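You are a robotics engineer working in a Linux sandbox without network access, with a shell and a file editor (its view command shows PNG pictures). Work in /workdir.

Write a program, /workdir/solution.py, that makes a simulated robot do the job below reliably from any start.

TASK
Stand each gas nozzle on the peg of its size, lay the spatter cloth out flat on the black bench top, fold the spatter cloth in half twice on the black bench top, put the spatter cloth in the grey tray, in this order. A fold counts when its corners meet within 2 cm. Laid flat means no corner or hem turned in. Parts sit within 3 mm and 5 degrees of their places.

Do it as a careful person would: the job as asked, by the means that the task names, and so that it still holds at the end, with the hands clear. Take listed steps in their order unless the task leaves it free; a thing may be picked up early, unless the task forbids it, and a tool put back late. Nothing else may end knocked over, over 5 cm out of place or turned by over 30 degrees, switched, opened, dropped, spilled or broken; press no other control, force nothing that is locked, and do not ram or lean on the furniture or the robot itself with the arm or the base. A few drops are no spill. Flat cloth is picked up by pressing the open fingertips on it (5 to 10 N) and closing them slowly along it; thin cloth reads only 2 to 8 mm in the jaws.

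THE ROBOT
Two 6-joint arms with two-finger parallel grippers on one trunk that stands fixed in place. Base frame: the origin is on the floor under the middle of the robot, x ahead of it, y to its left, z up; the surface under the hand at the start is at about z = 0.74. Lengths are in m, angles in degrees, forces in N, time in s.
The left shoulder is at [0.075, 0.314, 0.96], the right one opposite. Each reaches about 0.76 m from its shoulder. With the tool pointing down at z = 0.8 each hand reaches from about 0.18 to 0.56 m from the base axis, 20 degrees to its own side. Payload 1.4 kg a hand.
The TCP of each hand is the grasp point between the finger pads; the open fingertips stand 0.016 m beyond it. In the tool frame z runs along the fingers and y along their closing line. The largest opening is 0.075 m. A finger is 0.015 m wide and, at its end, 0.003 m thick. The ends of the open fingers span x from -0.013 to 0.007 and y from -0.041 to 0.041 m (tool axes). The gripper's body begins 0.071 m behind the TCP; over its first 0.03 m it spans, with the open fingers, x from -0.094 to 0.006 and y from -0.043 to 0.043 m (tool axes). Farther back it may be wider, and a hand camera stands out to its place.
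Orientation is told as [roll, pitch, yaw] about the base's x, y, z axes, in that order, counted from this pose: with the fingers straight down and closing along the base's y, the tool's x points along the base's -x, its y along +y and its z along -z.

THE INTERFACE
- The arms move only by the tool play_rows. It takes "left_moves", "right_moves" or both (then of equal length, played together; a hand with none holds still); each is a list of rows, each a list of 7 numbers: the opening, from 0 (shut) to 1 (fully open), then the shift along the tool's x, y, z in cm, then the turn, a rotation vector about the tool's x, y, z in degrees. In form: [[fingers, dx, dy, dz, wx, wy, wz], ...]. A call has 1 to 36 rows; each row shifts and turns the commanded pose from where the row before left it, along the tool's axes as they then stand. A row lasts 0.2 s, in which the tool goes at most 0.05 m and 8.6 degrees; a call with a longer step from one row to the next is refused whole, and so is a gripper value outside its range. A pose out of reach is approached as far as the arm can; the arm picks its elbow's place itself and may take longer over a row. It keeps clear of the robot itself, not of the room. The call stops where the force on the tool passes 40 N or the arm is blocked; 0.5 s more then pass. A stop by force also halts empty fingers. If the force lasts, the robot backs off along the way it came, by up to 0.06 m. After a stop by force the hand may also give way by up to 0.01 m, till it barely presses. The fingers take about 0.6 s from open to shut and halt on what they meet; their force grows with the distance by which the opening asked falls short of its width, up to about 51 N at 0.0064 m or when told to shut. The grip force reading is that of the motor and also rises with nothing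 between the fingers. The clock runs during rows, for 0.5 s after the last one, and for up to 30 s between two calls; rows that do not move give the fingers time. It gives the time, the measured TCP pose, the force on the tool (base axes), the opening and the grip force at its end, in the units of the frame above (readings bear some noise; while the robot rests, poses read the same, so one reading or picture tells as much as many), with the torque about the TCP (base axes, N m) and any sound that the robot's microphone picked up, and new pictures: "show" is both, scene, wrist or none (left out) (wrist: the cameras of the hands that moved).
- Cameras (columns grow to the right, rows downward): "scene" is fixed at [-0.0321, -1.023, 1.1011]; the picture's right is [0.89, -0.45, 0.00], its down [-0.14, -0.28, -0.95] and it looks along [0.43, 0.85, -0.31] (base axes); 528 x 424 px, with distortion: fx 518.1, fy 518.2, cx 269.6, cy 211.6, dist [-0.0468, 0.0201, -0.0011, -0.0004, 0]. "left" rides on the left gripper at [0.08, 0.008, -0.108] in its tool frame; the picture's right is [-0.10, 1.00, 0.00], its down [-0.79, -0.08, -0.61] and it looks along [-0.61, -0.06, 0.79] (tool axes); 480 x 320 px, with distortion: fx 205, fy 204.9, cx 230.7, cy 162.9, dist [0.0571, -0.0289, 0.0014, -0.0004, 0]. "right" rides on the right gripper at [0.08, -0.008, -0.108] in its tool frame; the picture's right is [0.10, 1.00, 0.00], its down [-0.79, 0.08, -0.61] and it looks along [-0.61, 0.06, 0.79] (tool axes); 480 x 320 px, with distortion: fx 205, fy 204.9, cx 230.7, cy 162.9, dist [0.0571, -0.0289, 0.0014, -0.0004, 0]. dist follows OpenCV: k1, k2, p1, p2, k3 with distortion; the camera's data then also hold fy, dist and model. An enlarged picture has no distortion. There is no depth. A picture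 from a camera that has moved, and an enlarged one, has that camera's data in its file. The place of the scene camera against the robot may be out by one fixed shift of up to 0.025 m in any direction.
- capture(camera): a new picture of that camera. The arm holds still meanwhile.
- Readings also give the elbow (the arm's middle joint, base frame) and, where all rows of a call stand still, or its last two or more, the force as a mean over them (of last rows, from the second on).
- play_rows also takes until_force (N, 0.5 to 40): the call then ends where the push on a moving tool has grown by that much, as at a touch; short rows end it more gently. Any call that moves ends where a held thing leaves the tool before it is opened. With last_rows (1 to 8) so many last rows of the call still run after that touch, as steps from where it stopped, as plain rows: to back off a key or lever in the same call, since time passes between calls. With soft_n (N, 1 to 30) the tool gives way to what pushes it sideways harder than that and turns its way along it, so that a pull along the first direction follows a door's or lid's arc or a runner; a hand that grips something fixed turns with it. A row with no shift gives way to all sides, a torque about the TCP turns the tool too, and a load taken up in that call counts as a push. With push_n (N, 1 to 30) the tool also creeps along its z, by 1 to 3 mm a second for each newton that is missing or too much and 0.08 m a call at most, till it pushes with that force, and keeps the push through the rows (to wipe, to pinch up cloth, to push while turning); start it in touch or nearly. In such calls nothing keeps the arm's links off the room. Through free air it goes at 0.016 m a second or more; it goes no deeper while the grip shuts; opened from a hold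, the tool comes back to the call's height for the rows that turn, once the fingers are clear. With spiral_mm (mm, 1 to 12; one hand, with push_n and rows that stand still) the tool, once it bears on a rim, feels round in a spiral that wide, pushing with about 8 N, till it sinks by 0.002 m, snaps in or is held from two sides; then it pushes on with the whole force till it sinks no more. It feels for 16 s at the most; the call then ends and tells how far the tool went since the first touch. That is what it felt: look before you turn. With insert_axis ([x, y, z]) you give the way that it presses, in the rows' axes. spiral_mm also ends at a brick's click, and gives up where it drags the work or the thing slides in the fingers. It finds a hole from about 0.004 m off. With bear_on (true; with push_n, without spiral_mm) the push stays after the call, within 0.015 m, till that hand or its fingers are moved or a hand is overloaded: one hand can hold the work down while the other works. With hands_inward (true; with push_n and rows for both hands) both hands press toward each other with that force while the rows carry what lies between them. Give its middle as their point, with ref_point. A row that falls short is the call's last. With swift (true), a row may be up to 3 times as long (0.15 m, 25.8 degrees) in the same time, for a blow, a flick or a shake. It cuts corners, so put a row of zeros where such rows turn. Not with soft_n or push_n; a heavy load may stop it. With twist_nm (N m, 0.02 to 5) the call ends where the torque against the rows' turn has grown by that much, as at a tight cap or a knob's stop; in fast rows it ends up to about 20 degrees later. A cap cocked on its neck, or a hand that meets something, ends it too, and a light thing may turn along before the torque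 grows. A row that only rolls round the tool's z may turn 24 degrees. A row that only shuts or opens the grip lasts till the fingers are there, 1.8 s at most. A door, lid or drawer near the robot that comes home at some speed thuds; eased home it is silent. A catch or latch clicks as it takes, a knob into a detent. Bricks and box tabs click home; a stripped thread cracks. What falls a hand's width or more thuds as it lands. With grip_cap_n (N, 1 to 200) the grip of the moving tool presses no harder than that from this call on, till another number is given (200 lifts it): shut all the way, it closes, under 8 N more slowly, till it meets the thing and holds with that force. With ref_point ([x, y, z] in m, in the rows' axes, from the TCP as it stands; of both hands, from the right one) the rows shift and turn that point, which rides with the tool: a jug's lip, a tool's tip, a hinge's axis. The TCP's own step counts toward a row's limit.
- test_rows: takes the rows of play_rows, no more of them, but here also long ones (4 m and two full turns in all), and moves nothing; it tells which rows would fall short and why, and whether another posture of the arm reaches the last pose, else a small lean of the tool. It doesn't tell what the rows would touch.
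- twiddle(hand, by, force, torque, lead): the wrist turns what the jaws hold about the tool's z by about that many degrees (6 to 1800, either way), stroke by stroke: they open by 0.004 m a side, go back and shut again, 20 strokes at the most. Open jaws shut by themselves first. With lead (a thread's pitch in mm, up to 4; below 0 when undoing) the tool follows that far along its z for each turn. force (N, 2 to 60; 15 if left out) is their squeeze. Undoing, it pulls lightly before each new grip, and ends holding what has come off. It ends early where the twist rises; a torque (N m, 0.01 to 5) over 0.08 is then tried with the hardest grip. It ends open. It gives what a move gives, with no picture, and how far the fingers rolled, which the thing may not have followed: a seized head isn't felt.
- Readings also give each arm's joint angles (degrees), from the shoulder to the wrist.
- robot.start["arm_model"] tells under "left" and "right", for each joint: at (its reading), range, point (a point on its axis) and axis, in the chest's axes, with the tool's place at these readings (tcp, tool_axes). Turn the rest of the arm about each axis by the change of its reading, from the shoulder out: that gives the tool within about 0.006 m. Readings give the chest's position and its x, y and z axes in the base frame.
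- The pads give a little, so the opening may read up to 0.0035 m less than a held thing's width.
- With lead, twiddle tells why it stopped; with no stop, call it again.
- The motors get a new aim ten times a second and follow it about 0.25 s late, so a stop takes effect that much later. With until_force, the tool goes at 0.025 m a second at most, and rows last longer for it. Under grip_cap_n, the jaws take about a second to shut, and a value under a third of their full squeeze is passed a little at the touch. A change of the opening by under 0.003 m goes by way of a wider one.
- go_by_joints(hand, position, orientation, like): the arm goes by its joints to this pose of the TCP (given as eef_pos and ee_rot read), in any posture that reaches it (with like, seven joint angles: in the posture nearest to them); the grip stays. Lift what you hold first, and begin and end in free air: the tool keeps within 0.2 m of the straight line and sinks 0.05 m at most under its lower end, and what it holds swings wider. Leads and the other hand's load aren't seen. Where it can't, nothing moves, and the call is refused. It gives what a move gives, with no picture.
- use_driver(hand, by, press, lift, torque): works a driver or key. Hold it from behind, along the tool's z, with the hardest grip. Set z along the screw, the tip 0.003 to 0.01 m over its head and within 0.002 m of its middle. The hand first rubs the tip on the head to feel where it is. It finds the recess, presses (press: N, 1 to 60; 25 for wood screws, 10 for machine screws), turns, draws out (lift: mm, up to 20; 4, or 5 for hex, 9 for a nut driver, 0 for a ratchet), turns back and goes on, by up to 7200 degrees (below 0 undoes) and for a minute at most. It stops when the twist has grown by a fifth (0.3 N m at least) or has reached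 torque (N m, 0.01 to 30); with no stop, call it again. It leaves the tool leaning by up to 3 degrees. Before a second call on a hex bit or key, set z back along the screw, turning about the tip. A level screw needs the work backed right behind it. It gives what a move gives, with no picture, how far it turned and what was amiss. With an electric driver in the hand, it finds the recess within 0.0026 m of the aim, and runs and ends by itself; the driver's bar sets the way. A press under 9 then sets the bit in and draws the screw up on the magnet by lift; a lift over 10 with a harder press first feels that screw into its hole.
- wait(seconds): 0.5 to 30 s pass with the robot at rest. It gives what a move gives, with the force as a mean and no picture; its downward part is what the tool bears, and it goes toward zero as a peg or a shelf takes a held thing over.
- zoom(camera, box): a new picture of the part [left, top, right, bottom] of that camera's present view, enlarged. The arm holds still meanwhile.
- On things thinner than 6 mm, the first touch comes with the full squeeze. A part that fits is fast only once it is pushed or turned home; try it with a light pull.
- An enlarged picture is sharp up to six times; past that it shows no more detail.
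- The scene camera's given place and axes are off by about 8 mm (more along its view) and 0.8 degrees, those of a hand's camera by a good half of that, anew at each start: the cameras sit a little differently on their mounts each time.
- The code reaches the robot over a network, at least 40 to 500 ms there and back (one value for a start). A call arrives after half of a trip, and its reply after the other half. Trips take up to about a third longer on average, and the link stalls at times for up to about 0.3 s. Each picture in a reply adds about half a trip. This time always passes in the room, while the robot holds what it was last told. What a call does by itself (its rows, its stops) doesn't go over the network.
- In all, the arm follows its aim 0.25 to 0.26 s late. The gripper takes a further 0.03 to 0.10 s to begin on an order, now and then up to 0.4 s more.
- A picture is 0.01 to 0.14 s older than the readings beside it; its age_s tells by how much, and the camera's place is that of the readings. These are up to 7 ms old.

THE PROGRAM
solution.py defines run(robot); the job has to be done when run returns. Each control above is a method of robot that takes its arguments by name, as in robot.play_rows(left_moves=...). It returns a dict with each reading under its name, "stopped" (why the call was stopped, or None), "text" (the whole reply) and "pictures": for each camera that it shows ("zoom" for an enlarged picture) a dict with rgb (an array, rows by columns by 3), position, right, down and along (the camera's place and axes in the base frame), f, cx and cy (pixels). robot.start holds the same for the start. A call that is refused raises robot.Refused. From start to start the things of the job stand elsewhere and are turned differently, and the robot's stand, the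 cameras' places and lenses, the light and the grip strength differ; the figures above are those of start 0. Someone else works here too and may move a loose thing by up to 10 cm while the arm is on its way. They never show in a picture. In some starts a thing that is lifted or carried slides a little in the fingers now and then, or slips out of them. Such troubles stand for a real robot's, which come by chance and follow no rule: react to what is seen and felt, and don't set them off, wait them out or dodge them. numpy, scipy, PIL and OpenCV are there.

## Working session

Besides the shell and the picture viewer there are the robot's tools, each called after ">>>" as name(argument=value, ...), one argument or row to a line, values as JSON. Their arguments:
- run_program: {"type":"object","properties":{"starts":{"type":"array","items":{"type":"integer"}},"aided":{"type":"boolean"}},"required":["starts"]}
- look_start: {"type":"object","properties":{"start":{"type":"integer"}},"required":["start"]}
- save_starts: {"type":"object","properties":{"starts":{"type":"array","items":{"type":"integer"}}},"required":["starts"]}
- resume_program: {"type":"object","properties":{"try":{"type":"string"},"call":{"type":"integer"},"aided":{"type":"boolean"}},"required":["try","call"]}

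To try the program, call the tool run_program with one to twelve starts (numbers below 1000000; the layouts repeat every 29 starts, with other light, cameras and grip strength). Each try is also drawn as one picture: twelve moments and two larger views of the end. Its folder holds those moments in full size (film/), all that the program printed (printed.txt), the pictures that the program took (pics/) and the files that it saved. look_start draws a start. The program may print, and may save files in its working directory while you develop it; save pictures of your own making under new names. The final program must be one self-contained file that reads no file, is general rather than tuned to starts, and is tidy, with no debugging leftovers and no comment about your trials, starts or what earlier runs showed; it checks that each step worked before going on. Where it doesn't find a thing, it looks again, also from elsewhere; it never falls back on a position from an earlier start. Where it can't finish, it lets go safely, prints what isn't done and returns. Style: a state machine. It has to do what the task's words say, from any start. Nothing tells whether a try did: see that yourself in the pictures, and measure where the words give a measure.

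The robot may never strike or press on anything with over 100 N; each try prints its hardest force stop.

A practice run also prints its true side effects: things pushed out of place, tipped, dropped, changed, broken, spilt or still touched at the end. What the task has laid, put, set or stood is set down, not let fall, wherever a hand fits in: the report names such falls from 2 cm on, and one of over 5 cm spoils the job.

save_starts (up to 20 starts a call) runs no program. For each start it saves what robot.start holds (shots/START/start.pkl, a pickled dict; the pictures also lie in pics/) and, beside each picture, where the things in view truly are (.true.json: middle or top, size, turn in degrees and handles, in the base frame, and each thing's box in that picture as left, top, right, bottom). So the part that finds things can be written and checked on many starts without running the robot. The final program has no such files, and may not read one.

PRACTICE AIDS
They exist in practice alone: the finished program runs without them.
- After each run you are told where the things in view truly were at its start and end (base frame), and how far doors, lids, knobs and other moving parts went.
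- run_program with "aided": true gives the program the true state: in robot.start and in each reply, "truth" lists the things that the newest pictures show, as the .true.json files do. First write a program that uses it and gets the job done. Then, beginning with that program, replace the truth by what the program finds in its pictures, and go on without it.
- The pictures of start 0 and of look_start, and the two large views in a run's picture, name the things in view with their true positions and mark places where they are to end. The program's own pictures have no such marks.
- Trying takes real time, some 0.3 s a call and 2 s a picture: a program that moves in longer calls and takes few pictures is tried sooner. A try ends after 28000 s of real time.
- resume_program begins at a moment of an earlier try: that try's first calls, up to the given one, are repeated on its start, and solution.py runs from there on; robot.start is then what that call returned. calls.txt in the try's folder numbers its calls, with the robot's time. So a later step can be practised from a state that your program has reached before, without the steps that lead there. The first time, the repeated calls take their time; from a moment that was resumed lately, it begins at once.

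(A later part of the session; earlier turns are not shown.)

>>> run_program(
  starts=[1,3,5,10,14,16,21,24],
  aided=true,
)

```text
start 1: the program ran to its end; ended at 213 s after 109 calls; force stops 0; side effects: none; picture: runs/043_start1/film.png
truly, at the start (base frame, m): ten millimetre gas nozzle middle [0.388, 0.447, 0.756], turned -37.0 degrees; thirteen millimetre gas nozzle middle [0.467, 0.362, 0.758], turned -84.0 degrees; sixteen millimetre gas nozzle middle [0.412, 0.398, 0.759], turned -49.0 degrees; nineteen millimetre gas nozzle middle [0.491, 0.42, 0.761], turned -2.0 degrees; twenty-two millimetre gas nozzle middle [0.573, 0.395, 0.762], turned 152.0 degrees; twenty-five millimetre gas nozzle middle [0.499, 0.472, 0.763], turned 113.0 degrees; spatter cloth middle [0.43, 0.041, 0.745], its own corners [[0.397, 0.009, 0.744], [0.306, -0.185, 0.741], [0.324, -0.053, 0.742], [0.591, 0.266, 0.765]], 51% lying open; black bench top top [0.55, 0.02, 0.74], turned -90.0 degrees; grey tray top [0.436, -0.385, 0.744], turned -109.0 degrees
truly, at the end (base frame, m): ten millimetre gas nozzle middle [0.388, 0.447, 0.756], turned -37.0 degrees; thirteen millimetre gas nozzle middle [0.467, 0.362, 0.758], turned -84.0 degrees; sixteen millimetre gas nozzle middle [0.412, 0.398, 0.759], turned -49.0 degrees; nineteen millimetre gas nozzle middle [0.491, 0.42, 0.761], turned -2.0 degrees; twenty-two millimetre gas nozzle middle [0.573, 0.395, 0.762], turned 152.0 degrees; twenty-five millimetre gas nozzle middle [0.499, 0.472, 0.763], turned 113.0 degrees; spatter cloth middle [0.404, 0.043, 0.756], its own corners [[0.38, 0.202, 0.741], [0.353, 0.047, 0.741], [0.459, 0.093, 0.741], [0.468, 0.136, 0.741]], 27% lying open; black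 bench top top [0.55, 0.02, 0.74], turned -90.0 degrees; grey tray top [0.436, -0.385, 0.744], turned -109.0 degrees; grey tray middle [0.436, -0.385, 0.757], turned -109.0 degrees
variant 0.033 0
#17 pinch [('l', 1.4)]
#26 pinch [('r', 2.9)]
#35 laid sides [420, 351, 415, 349] c0 [215, 231, 2] 0.92 32
#55 pinch [('l', 2.2), ('r', 2.2)]
#63 laid sides [418, 310, 436, 348] c0 [246, 244, 5] 0.96 18
  mid err [[2, -25], [4, 8]]
#79 pinch [('l', 2.5), ('r', 2.5)]
#86 f1 gaps [-9, 10] [-4, 9] 0.53 18
  seen [444, 175, 450, 176]
variant 0.3 0.06
  corner missing 0
  mid2 err [-118, -11] yaw -1.1
#100 pinch [('l', 2.2)]
#102 f2 hang max 162 0-1 [35, 158] 3-2 [7, 42] 0-3 [-47, 75] 1-2 [-75, -41] 0.14 246
#109 f2 max 157 0-1 [27, 155] 3-2 [9, 43] 0-3 [-88, 66] 1-2 [-106, -46] 0.27 53
real 622

start 3: the program ran to its end; ended at 266 s after 157 calls; force stops 0; side effects: none; picture: runs/043_start3/film.png
truly, at the start (base frame, m): ten millimetre gas nozzle middle [0.576, 0.411, 0.756], turned 22.0 degrees; thirteen millimetre gas nozzle middle [0.347, 0.555, 0.758], turned 43.0 degrees; sixteen millimetre gas nozzle middle [0.516, 0.437, 0.759], turned 3.0 degrees; nineteen millimetre gas nozzle middle [0.486, 0.507, 0.761], turned 97.0 degrees; twenty-two millimetre gas nozzle middle [0.401, 0.509, 0.762], turned -118.0 degrees; twenty-five millimetre gas nozzle middle [0.506, 0.582, 0.763], turned 49.0 degrees; spatter cloth middle [0.509, 0.082, 0.745], its own corners [[0.477, 0.049, 0.744], [0.394, -0.148, 0.741], [0.406, -0.016, 0.742], [0.662, 0.312, 0.765]], 51% lying open; black bench top top [0.6, 0.07, 0.74], turned -90.0 degrees; grey tray top [0.519, -0.32, 0.744], turned -85.0 degrees
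truly, at the end (base frame, m): ten millimetre gas nozzle middle [0.576, 0.411, 0.756], turned 22.0 degrees; sixteen millimetre gas nozzle middle [0.516, 0.437, 0.759], turned 3.0 degrees; nineteen millimetre gas nozzle middle [0.486, 0.507, 0.761], turned 97.0 degrees; twenty-two millimetre gas nozzle middle [0.401, 0.509, 0.762], turned -118.0 degrees; twenty-five millimetre gas nozzle middle [0.506, 0.582, 0.763], turned 49.0 degrees; spatter cloth middle [0.488, 0.095, 0.755], its own corners [[0.414, 0.238, 0.746], [0.435, 0.047, 0.742], [0.603, 0.162, 0.767], [0.529, 0.188, 0.745]], 27% lying open; black bench top top [0.6, 0.07, 0.74], turned -90.0 degrees; grey tray top [0.519, -0.32, 0.744], turned -85.0 degrees; grey tray middle [0.519, -0.32, 0.757], turned -85.0 degrees
variant 0.055 1
#17 pinch [('l', 1.9)]
#28 pinch [('r', 2.2)]
#38 laid sides [342, 319, 411, 347] c0 [238, 240, 1] 0.94 31
#62 pinch [('l', 2.2), ('r', 2.2)]
#70 laid sides [332, 203, 375, 353] c0 [290, 268, 1] 0.88 35
#85 pinch [('l', 2.9), ('r', 0.0)]
#95 pinch [('r', 1.3)]
#103 laid sides [315, 164, 379, 348] c0 [297, 246, 1] 0.86 33
  corner missing right 0
  mid err [[-5, -23], [-33, -57]]
#120 pinch [('l', 2.2), ('r', 2.7)]
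#127 f1 gaps [4, -2] [-15, -28] 0.51 33
  seen [426, 145, 419, 155]
variant 0.5 0.05
  corner missing 0
  mid2 err [-69, -5] yaw 2.8
#148 pinch [('l', 1.9)]
#150 f2 hang max 238 0-1 [-49, 233] 3-2 [-66, -3] 0-3 [-63, 84] 1-2 [-80, -152] 0.18 245
#157 f2 max 205 0-1 [-21, 191] 3-2 [-74, 26] 0-3 [-115, 50] 1-2 [-168, -115] 0.27 46
real 840

start 5: the program ran to its end; ended at 167 s after 108 calls; force stops 0; side effects: none; picture: runs/043_start5/film.png
truly, at the start (base frame, m): ten millimetre gas nozzle middle [0.416, 0.41, 0.756], turned 133.0 degrees; thirteen millimetre gas nozzle middle [0.365, 0.492, 0.758], turned -154.0 degrees; sixteen millimetre gas nozzle middle [0.306, 0.417, 0.759], turned -116.0 degrees; nineteen millimetre gas nozzle middle [0.567, 0.499, 0.761], turned -131.0 degrees; twenty-two millimetre gas nozzle middle [0.473, 0.343, 0.762], turned -62.0 degrees; twenty-five millimetre gas nozzle middle [0.604, 0.345, 0.763], turned -87.0 degrees; spatter cloth middle [0.462, -0.047, 0.745], its own corners [[0.424, -0.073, 0.744], [0.306, -0.252, 0.741], [0.343, -0.124, 0.742], [0.654, 0.153, 0.765]], 52% lying open; black bench top top [0.6, -0.03, 0.74], turned -90.0 degrees; grey tray top [0.469, -0.455, 0.744], turned -95.0 degrees; wide bush middle [0.445, 0.79, 0.757], turned -90.0 degrees; corner boss middle [0.5, 0.79, 0.757], turned -90.0 degrees
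truly, at the end (base frame, m): ten millimetre gas nozzle middle [0.416, 0.41, 0.756], turned 133.0 degrees; sixteen millimetre gas nozzle middle [0.306, 0.417, 0.759], turned -116.0 degrees; nineteen millimetre gas nozzle middle [0.567, 0.499, 0.761], turned -131.0 degrees; twenty-two millimetre gas nozzle middle [0.473, 0.343, 0.762], turned -62.0 degrees; twenty-five millimetre gas nozzle middle [0.604, 0.345, 0.763], turned -87.0 degrees; spatter cloth middle [0.463, -0.029, 0.744], its own corners [[0.508, 0.192, 0.741], [0.516, -0.227, 0.741], [0.552, -0.242, 0.741], [0.527, 0.187, 0.741]], 53% lying open; black bench top top [0.6, -0.03, 0.74], turned -90.0 degrees; grey tray top [0.469, -0.455, 0.744], turned -95.0 degrees; grey tray middle [0.469, -0.455, 0.757], turned -95.0 degrees
variant 0.055 1
#17 pinch [('l', 3.0)]
#27 pinch [('r', 2.3)]
#36 laid sides [412, 346, 395, 348] c0 [263, 176, 1] 0.89 26
#59 pinch [('l', 2.3), ('r', 2.3)]
#67 laid sides [439, 346, 424, 349] c0 [286, 185, 1] 0.99 17
  mid err [[3, -27], [-8, 9]]
#93 pinch [('l', 2.7), ('r', 2.7)]
#100 f1 gaps [-19, 5] [-36, 15] 0.53 22
  seen [444, 136, 456, 170]
variant 0.5 0.07
#108 TROUBLE the hands do not get to their places
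real 491

start 10: the program ran to its end; ended at 215 s after 109 calls; force stops 0; side effects: none; picture: runs/043_start10/film.png
truly, at the start (base frame, m): ten millimetre gas nozzle middle [0.449, 0.48, 0.756], turned 47.0 degrees; thirteen millimetre gas nozzle middle [0.584, 0.433, 0.758], turned 77.0 degrees; sixteen millimetre gas nozzle middle [0.323, 0.357, 0.759], turned -120.0 degrees; nineteen millimetre gas nozzle middle [0.382, 0.352, 0.761], turned 14.0 degrees; twenty-two millimetre gas nozzle middle [0.637, 0.454, 0.762], turned 86.0 degrees; twenty-five millimetre gas nozzle middle [0.469, 0.361, 0.763], turned 137.0 degrees; spatter cloth middle [0.44, -0.046, 0.745], its own corners [[0.4, -0.069, 0.744], [0.267, -0.236, 0.741], [0.315, -0.112, 0.742], [0.649, 0.135, 0.765]], 52% lying open; black bench top top [0.6, -0.03, 0.74], turned -90.0 degrees; grey tray top [0.508, -0.455, 0.744], turned -92.0 degrees
truly, at the end (base frame, m): ten millimetre gas nozzle middle [0.449, 0.48, 0.756], turned 47.0 degrees; thirteen millimetre gas nozzle middle [0.584, 0.433, 0.758], turned 77.0 degrees; sixteen millimetre gas nozzle middle [0.323, 0.357, 0.759], turned -120.0 degrees; nineteen millimetre gas nozzle middle [0.382, 0.352, 0.761], turned 14.0 degrees; twenty-two millimetre gas nozzle middle [0.637, 0.454, 0.762], turned 86.0 degrees; twenty-five millimetre gas nozzle middle [0.469, 0.361, 0.763], turned 137.0 degrees; spatter cloth middle [0.459, -0.036, 0.743], its own corners [[0.54, 0.187, 0.748], [0.485, -0.207, 0.741], [0.541, -0.255, 0.741], [0.546, 0.179, 0.745]], 52% lying open; black bench top top [0.6, -0.03, 0.74], turned -90.0 degrees; grey tray top [0.508, -0.455, 0.744], turned -92.0 degrees; grey tray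 middle [0.508, -0.455, 0.757], turned -92.0 degrees
variant 0.055 1
#17 pinch [('l', 2.3)]
#27 pinch [('r', 2.3)]
#36 laid sides [429, 352, 428, 355] c0 [266, 155, 1] 0.98 17
#59 pinch [('l', 2.3), ('r', 2.3)]
#67 laid sides [412, 337, 440, 350] c0 [286, 156, 1] 0.97 17
  mid err [[-6, -18], [-6, 28]]
#94 pinch [('l', 2.7), ('r', 2.7)]
#101 f1 gaps [-6, 8] [-56, 48] 0.52 19
  seen [440, 180, 453, 180]
variant 0.7 0.06
#109 TROUBLE the hands do not get to their places
real 654

start 14: the program ran to its end; ended at 256 s after 120 calls; force stops 0; side effects: none; picture: runs/043_start14/film.png
truly, at the start (base frame, m): ten millimetre gas nozzle middle [0.405, 0.496, 0.756], turned 58.0 degrees; thirteen millimetre gas nozzle middle [0.295, 0.395, 0.758], turned -3.0 degrees; sixteen millimetre gas nozzle middle [0.34, 0.44, 0.759], turned -85.0 degrees; nineteen millimetre gas nozzle middle [0.488, 0.425, 0.761], turned 105.0 degrees; twenty-two millimetre gas nozzle middle [0.538, 0.446, 0.762], turned 90.0 degrees; twenty-five millimetre gas nozzle middle [0.411, 0.404, 0.763], turned 34.0 degrees; spatter cloth middle [0.346, 0.026, 0.745], its own corners [[0.308, 0.0, 0.744], [0.187, -0.177, 0.741], [0.226, -0.05, 0.742], [0.541, 0.222, 0.765]], 52% lying open; black bench top top [0.5, 0.02, 0.74], turned -90.0 degrees; grey tray top [0.422, -0.388, 0.744], turned -93.0 degrees; wide bush middle [0.345, 0.84, 0.757], turned -90.0 degrees; corner boss middle [0.4, 0.84, 0.757], turned -90.0 degrees; wide bush middle [0.345, 0.89, 0.757], turned -90.0 degrees
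truly, at the end (base frame, m): ten millimetre gas nozzle middle [0.405, 0.496, 0.756], turned 58.0 degrees; thirteen millimetre gas nozzle middle [0.295, 0.395, 0.758], turned -3.0 degrees; sixteen millimetre gas nozzle middle [0.34, 0.44, 0.759], turned -85.0 degrees; nineteen millimetre gas nozzle middle [0.488, 0.425, 0.761], turned 105.0 degrees; twenty-two millimetre gas nozzle middle [0.538, 0.446, 0.762], turned 90.0 degrees; twenty-five millimetre gas nozzle middle [0.411, 0.404, 0.763], turned 34.0 degrees; spatter cloth middle [0.395, 0.033, 0.759], its own corners [[0.411, 0.171, 0.741], [0.389, -0.036, 0.75], [0.495, 0.049, 0.741], [0.487, 0.104, 0.741]], 26% lying open; black bench top top [0.5, 0.02, 0.74], turned -90.0 degrees; grey tray top [0.422, -0.388, 0.744], turned -93.0 degrees; grey tray middle [0.422, -0.388, 0.757], turned -93.0 degrees
variant 0.033 0
#17 pinch [('l', 1.7)]
#34 pinch [('r', 2.3)]
#43 laid sides [416, 342, 434, 353] c0 [227, 211, 3] 0.97 15
#63 pinch [('l', 2.3), ('r', 2.3)]
#71 laid sides [417, 349, 437, 350] c0 [237, 224, 8] 0.99 15
  mid err [[-13, -22], [-8, 11]]
#90 pinch [('l', 2.3), ('r', 2.3)]
#97 f1 gaps [-10, 12] [-24, 49] 0.53 18
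  seen [441, 180, 445, 169]
variant 0.5 0.06
  corner missing 0
  mid2 err [-94, -17] yaw 2.1
#112 pinch [('r', 2.0)]
#114 f2 hang max 209 0-1 [-3, 209] 3-2 [1, 31] 0-3 [-53, 140] 1-2 [-49, -38] 0.17 241
#120 f2 max 208 0-1 [22, 207] 3-2 [-8, 55] 0-3 [-76, 67] 1-2 [-106, -85] 0.26 52
real 765

start 16: the program ran to its end; ended at 132 s after 84 calls; force stops 0; side effects: none; picture: runs/043_start16/film.png
truly, at the start (base frame, m): ten millimetre gas nozzle middle [0.509, 0.462, 0.756], turned 104.0 degrees; thirteen millimetre gas nozzle middle [0.572, 0.454, 0.758], turned 134.0 degrees; sixteen millimetre gas nozzle middle [0.584, 0.519, 0.759], turned -167.0 degrees; nineteen millimetre gas nozzle middle [0.449, 0.542, 0.761], turned -46.0 degrees; twenty-two millimetre gas nozzle middle [0.389, 0.542, 0.762], turned -120.0 degrees; twenty-five millimetre gas nozzle middle [0.351, 0.387, 0.763], turned 68.0 degrees; spatter cloth middle [0.45, 0.046, 0.745], its own corners [[0.417, 0.014, 0.744], [0.323, -0.178, 0.741], [0.342, -0.046, 0.742], [0.614, 0.269, 0.765]], 51% lying open; black bench top top [0.6, 0.02, 0.74], turned -90.0 degrees; grey tray top [0.45, -0.38, 0.744], turned -72.0 degrees; wide bush middle [0.445, 0.84, 0.757], turned -90.0 degrees; grey tray middle [0.45, -0.38, 0.757], turned -72.0 degrees
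truly, at the end (base frame, m): ten millimetre gas nozzle middle [0.509, 0.462, 0.756], turned 104.0 degrees; thirteen millimetre gas nozzle middle [0.572, 0.454, 0.758], turned 134.0 degrees; sixteen millimetre gas nozzle middle [0.584, 0.519, 0.759], turned -167.0 degrees; nineteen millimetre gas nozzle middle [0.449, 0.542, 0.761], turned -46.0 degrees; twenty-two millimetre gas nozzle middle [0.389, 0.542, 0.762], turned -120.0 degrees; twenty-five millimetre gas nozzle middle [0.351, 0.387, 0.763], turned 68.0 degrees; spatter cloth middle [0.471, 0.008, 0.744], its own corners [[0.3, 0.191, 0.741], [0.378, -0.077, 0.749], [0.607, -0.217, 0.741], [0.64, 0.211, 0.741]], 82% lying open; black bench top top [0.6, 0.02, 0.74], turned -90.0 degrees; grey tray top [0.45, -0.38, 0.744], turned -72.0 degrees; grey tray middle [0.45, -0.38, 0.757], turned -72.0 degrees
variant 0.055 0
#17 pinch [('l', 2.6)]
#31 pinch [('r', 2.3)]
#40 laid sides [368, 313, 437, 352] c0 [273, 214, 1] 0.92 24
#63 pinch [('l', 2.3), ('r', 2.0)]
#71 laid sides [279, 269, 429, 341] c0 [300, 191, 1] 0.82 31
#84 TROUBLE a corner of the cloth is not where it was
real 414

start 21: the program ran to its end; ended at 63 s after 31 calls; force stops 0; side effects: spatter cloth is still touched; picture: runs/043_start21/film.png
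truly, at the start (base frame, m): ten millimetre gas nozzle middle [0.378, 0.471, 0.756], turned 170.0 degrees; thirteen millimetre gas nozzle middle [0.285, 0.463, 0.758], turned 46.0 degrees; sixteen millimetre gas nozzle middle [0.468, 0.596, 0.759], turned -119.0 degrees; nineteen millimetre gas nozzle middle [0.408, 0.623, 0.761], turned 20.0 degrees; twenty-two millimetre gas nozzle middle [0.387, 0.542, 0.762], turned 0.0 degrees; twenty-five millimetre gas nozzle middle [0.571, 0.507, 0.763], turned -29.0 degrees; spatter cloth middle [0.515, 0.141, 0.745], its own corners [[0.477, 0.116, 0.744], [0.351, -0.058, 0.741], [0.393, 0.073, 0.742], [0.729, 0.32, 0.752]], 52% lying open; black bench top top [0.6, 0.12, 0.74], turned -90.0 degrees; grey tray top [0.555, -0.311, 0.744], turned -92.0 degrees
truly, at the end (base frame, m): ten millimetre gas nozzle middle [0.378, 0.471, 0.756], turned 170.0 degrees; thirteen millimetre gas nozzle middle [0.285, 0.463, 0.758], turned 46.0 degrees; sixteen millimetre gas nozzle middle [0.468, 0.596, 0.759], turned -119.0 degrees; nineteen millimetre gas nozzle middle [0.408, 0.623, 0.761], turned 20.0 degrees; twenty-two millimetre gas nozzle middle [0.387, 0.542, 0.762], turned 0.0 degrees; twenty-five millimetre gas nozzle middle [0.571, 0.507, 0.763], turned -29.0 degrees; spatter cloth middle [0.653, 0.269, 0.953], its own corners [[0.65, 0.286, 1.074], [0.636, 0.158, 0.784], [0.702, 0.267, 0.978], [0.602, 0.313, 0.827]], 11% lying open; black bench top top [0.6, 0.12, 0.74], turned -90.0 degrees; grey tray top [0.555, -0.311, 0.744], turned -92.0 degrees; nozzle leaflet middle [0.823, 0.435, 0.873], turned -93.0 degrees; grey tray middle [0.555, -0.311, 0.757], turned -92.0 degrees
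variant 0.055 0
#17 pinch [('l', 3.4)]
#28 pinch [('r', 1.7)]
#31 TROUBLE a move was stopped: stopped in row 2 (right hand): the held thing left the tool; the commanded pose is now the measured one
real 221

start 24: the program ran to its end; ended at 164 s after 86 calls; force stops 0; side effects: none; picture: runs/043_start24/film.png
truly, at the start (base frame, m): ten millimetre gas nozzle middle [0.445, 0.476, 0.756], turned -54.0 degrees; thirteen millimetre gas nozzle middle [0.465, 0.385, 0.758], turned 42.0 degrees; sixteen millimetre gas nozzle middle [0.304, 0.328, 0.759], turned -142.0 degrees; nineteen millimetre gas nozzle middle [0.616, 0.382, 0.761], turned 107.0 degrees; twenty-two millimetre gas nozzle middle [0.546, 0.419, 0.762], turned 110.0 degrees; twenty-five millimetre gas nozzle middle [0.381, 0.366, 0.763], turned -153.0 degrees; spatter cloth middle [0.501, -0.042, 0.745], its own corners [[0.464, -0.07, 0.744], [0.352, -0.252, 0.741], [0.384, -0.123, 0.742], [0.686, 0.163, 0.765]], 52% lying open; black bench top top [0.6, -0.03, 0.74], turned -90.0 degrees; grey tray top [0.484, -0.429, 0.744], turned -70.0 degrees; grey tray middle [0.484, -0.429, 0.757], turned -70.0 degrees; wide bush middle [0.445, 0.79, 0.757], turned -90.0 degrees
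truly, at the end (base frame, m): ten millimetre gas nozzle middle [0.445, 0.476, 0.756], turned -54.0 degrees; thirteen millimetre gas nozzle middle [0.465, 0.385, 0.758], turned 42.0 degrees; sixteen millimetre gas nozzle middle [0.304, 0.328, 0.759], turned -142.0 degrees; nineteen millimetre gas nozzle middle [0.616, 0.382, 0.761], turned 107.0 degrees; twenty-two millimetre gas nozzle middle [0.546, 0.419, 0.762], turned 110.0 degrees; twenty-five millimetre gas nozzle middle [0.381, 0.366, 0.763], turned -153.0 degrees; spatter cloth middle [0.482, -0.032, 0.744], its own corners [[0.294, 0.173, 0.741], [0.367, -0.137, 0.741], [0.624, -0.244, 0.741], [0.583, 0.141, 0.741]], 88% lying open; black bench top top [0.6, -0.03, 0.74], turned -90.0 degrees; grey tray top [0.484, -0.429, 0.744], turned -70.0 degrees; grey tray middle [0.484, -0.429, 0.757], turned -70.0 degrees
variant 0.055 0
#22 pinch [('l', 2.2)]
#31 pinch [('r', 2.7)]
#40 laid sides [387, 321, 401, 289] c0 [270, 180, 1] 0.97 20
#65 pinch [('l', 2.4), ('r', 2.4)]
#73 laid sides [318, 278, 387, 291] c0 [294, 173, 1] 0.88 33
#86 TROUBLE a corner of the cloth is not where it was
real 463
```

```bash
cd /workdir; for r in 026 027 028 029 030 031 032 033 034; do for d in runs/${r}_*; do echo "$d: $(grep -v '^ ' $d/printed.txt | grep -i 'pinch\|gap\|f1\|f2\|fold' | tr -d ',' | cut -c1-110 | tail -6 | tr '\n' ';' | cut -c1-520)"; done; done | cut -c6- | head -30
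```

```text
026_start5: pinch left 0.0027 5 tip [-2.  0. -0.] roll -1.7 8.4 moved [  6. -13.   2.];pinch right 0.0027 5 tip [-4. -2. -3.] roll -0.1 8.5 moved [3. 7. 3.];#20 f1 [[257 216 1] [289 -223 1] [301 -214 6] [302 181 4]] 0.45 0.762 {};gaps [45 -35] [12 9];
027_start5: pinch left 0.0023 5 tip [ 2. -6. -0.] roll -0.2 8.1 moved [3. 3. 5.];pinch right 0.0 5 tip [-3. -1. -0.] roll -0.2 8.3 moved [ 4. -2.  6.];pinch right 0.0023 1 tip [-1.  1. -0.] roll -0.0 9.2 moved [-1. -2.  1.];#30 f1 [[549 206 7] [581 -223 4] [617 -241 1] [612 197 1]] 0.49 0.765 {};gaps [-63 9] [-36 18];
028_start5: pinch left 0.0015 7 tip [ 0. -2. -1.] roll 2.2 7.6 moved [10.  3. 10.];pinch right 0.0019 7 tip [-2.  0.  0.] roll 0.1 9.5 moved [ 7. -1.  5.];#24 f1 [[589 201 1] [648 -224 20] [662 -244 1] [609 190 1]] 0.54 0.76 {};gaps [-20 11] [-14 20];
029_start5: pinch right 0.0 7 tip [-0.  0.  0.] roll -0.2 6.8 moved [ 1. -0.  1.];pinch right 0.0015 4 tip [-2.  1.  0.] roll -0.3 7.9 moved [ 4. -1.  1.];#43 f1 [[589 198 8] [624 -232 10] [640 -247 1] [610 191 1]] 0.54 0.758 {};gaps [-21 7] [-16 15];gaps [-20 9] [-16 15];gaps [-20 8] [-15 14];
030_start1: 
030_start16: 
030_start24: 
030_start3: 
030_start5: 
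031_start5: pinch right 0.0057 2 tip [-0. -1. -1.] roll 4.1 6.5 moved [-4. -0.  6.];#36 f2 [[433 199 1] [423 196 5] [448 189 3] [457 190 1]] 0.28 0.782 {};gaps [[-7 6] [-17 3] [8 -5] [17 -4]];
032_start5: pinch right 0.0019 6 tip [-1. -0. -1.] roll 2.6 8.1 moved [-1.  0.  2.];#40 f2 [[429 199 2] [325 89 5] [376 -7 12] [456 189 1]] 0.29 0.777 {};gaps [[33 82] [-71 -29] [-20 -125] [60 72]];pinch right 0.0042 5 tip [-1. -2. -1.] roll 2.4 7.1 moved [ 4. 10. 16.];gaps [[-5 -11] [-1 20] [65 57] [-59 -68]];
033_start5: pinch right 0.0061 4 tip [ 1.  0. -1.] roll 2.9 7.7 moved [-2.  1.  6.];#39 f2 [[433 197 1] [391 103 36] [335 65 10] [457 187 1]] 0.27 0.791 {};gaps [[29 59] [-13 -35] [-69 -73] [53 49]];pinch right 0.0042 3 tip [-2. -3. -0.] roll 3.4 7.0 moved [ 0. -0.  2.];gaps [[-17 4] [-16 -2] [19 -6] [14 2]];
034_start1: 
```

```bash
cd /workdir; ls; wc -l src/*.py dev/*.py; cat dev/y.sh; cat src/10_head.py
```

```text
__pycache__
dev
pics
runs
shots
solution.py
src
start0
view
   107 src/10_head.py
   384 src/20_vision.py
   218 src/25_cloth.py
   340 src/30_arm.py
   140 src/40_hands.py
    73 src/50_survey.py
   198 src/60_nozzles.py
   336 src/70_cloth.py
     4 dev/ab.py
    96 dev/base.py
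    17 dev/cal1.py
    35 dev/cal2.py
    32 dev/cal3.py
    14 dev/cal4.py
    14 dev/cal5.py
    27 dev/cal6.py
    13 dev/cal7.py
    43 dev/cal8.py
    44 dev/cal9.py
    15 dev/crop.py
    12 dev/e1.py
    12 dev/e2.py
    27 dev/e3.py
    84 dev/fit0.py
    52 dev/hook.py
    11 dev/lg.py
     7 dev/lib.py
     7 dev/m.py
    16 dev/mont.py
    24 dev/off.py
    17 dev/pk.py
     9 dev/plot.py
    14 dev/st1.py
    20 dev/st2.py
    16 dev/summ.py
    12 dev/tr.py
    61 dev/vis.py
    25 dev/x1.py
    47 dev/x10.py
    40 dev/x11.py
    45 dev/x12.py
    11 dev/x13.py
    28 dev/x14.py
    16 dev/x15.py
    15 dev/x16.py
    15 dev/x2.py
     8 dev/x3.py
    18 dev/x4.py
    42 dev/x5.py
    18 dev/x6.py
    49 dev/x7.py
    35 dev/x8.py
    19 dev/x9.py
   261 dev/xlib.py
     4 dev/y1.py
    70 dev/y2.py
    29 dev/y3.py
    67 dev/y4.py
    78 dev/y5.py
    79 dev/ylib.py
  3570 total
#!/bin/bash
# y.sh experiment.py : lib + hook + ylib + experiment
cd /workdir; python - <<P > /tmp/model.py
import pickle; print('MODEL =',repr(pickle.load(open('shots/0/start.pkl','rb'))['arm_model']))
P
cat src/[1-8]*.py dev/hook.py /tmp/model.py dev/ylib.py $1 > solution.py; python -m py_compile solution.py
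"""Stand the gas nozzles on their pegs, lay the spatter cloth flat, fold it twice
and put it in the grey tray.

Everything is found with the hand cameras. The bolted peg strip serves as the
target that tells how far each hand really lies from its readings. The job is a
state machine (class Job); each state checks its result and names the next one.
"""
import copy

import cv2
import numpy as np
from scipy.ndimage import map_coordinates
from scipy.spatial.transform import Rotation

BENCH = 0.74
STAND = (0.165, 0.85)  # the front edge of the robot's own table: x, z
UP = np.array([0.0, 0.0, 1.0])
FULL_OPENING = 0.075
TIP = 0.016  # how far the fingertips stand beyond the TCP

PLATE = np.array([0.351, 0.0727, 0.011])  # length, width, thickness of the peg strip
PEG_HEIGHT = 0.015
SIZES = (10, 13, 16, 19, 22, 25)
PEG_X = {size: (i - 2.5) * 0.053 - 0.0028 for i, size in enumerate(SIZES)}

LONG, SHORT = 0.44, 0.35  # the sides of the cloth
TRAY_SIDE, TRAY_HEIGHT = 0.28, 0.035


class Trouble(Exception):
    """A step did not work; the state machine decides what to try next."""


# ---------------------------------------------------------------- geometry

def turn(vector):
    return cv2.Rodrigues(np.asarray(vector, float))[0]


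def turn_vector(matrix):
    return Rotation.from_matrix(matrix).as_rotvec()


def from_angles(roll, pitch, yaw):
    matrix = Rotation.from_euler('xyz', [roll, pitch, yaw], degrees=True).as_matrix()
    return matrix @ np.diag([-1.0, 1.0, -1.0])


def pointing(yaw, tilt=0.0):
    """Tool axes with a level closing line and the fingers tilted forward."""
    return from_angles(0.0, -tilt, yaw)


def length(vector):
    return float(np.linalg.norm(vector))


def unit(vector):
    return np.asarray(vector, float) / (length(vector) + 1e-12)


def at(point, z):
    return np.array([point[0], point[1], z], float)


def heading(vector):
    return float(np.degrees(np.arctan2(vector[1], vector[0])))


def direction(degrees):
    return np.array([np.cos(np.radians(degrees)), np.sin(np.radians(degrees))])


def across(vector):
    return np.array([-vector[1], vector[0]])


def wrapped(degrees, period=360.0):
    return (degrees + period / 2) % period - period / 2


def ring(radius, z, x=0.0, count=32):
    angles = np.linspace(0, 2 * np.pi, count, endpoint=False)
    return np.c_[x + radius * np.cos(angles), radius * np.sin(angles), np.full(count, z)]


def rectangle(middle, yaw, along, wide):
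    """Its corners, anticlockwise from the left one at the back end."""
    ahead, left = direction(yaw) * along / 2, across(direction(yaw)) * wide / 2
    return np.asarray(middle[:2]) + np.array([left - ahead, -left - ahead, ahead - left, ahead + left])


def round_trip(corners, count=30):
    """Points all along the sides of a polygon."""
    return np.linspace(corners, np.roll(corners, -1, axis=0), count, endpoint=False).reshape(-1, 2)


def mirrored(point, origin, way):
    offset = point - origin
    return origin + 2 * (offset @ way) * way - offset


def lever(offset):
    """Maps a small shift and turn about a point to one about a point at this offset."""
    matrix = np.eye(6)
    matrix[:3, 3:] = np.cross(np.eye(3), offset).T
    return matrix
```

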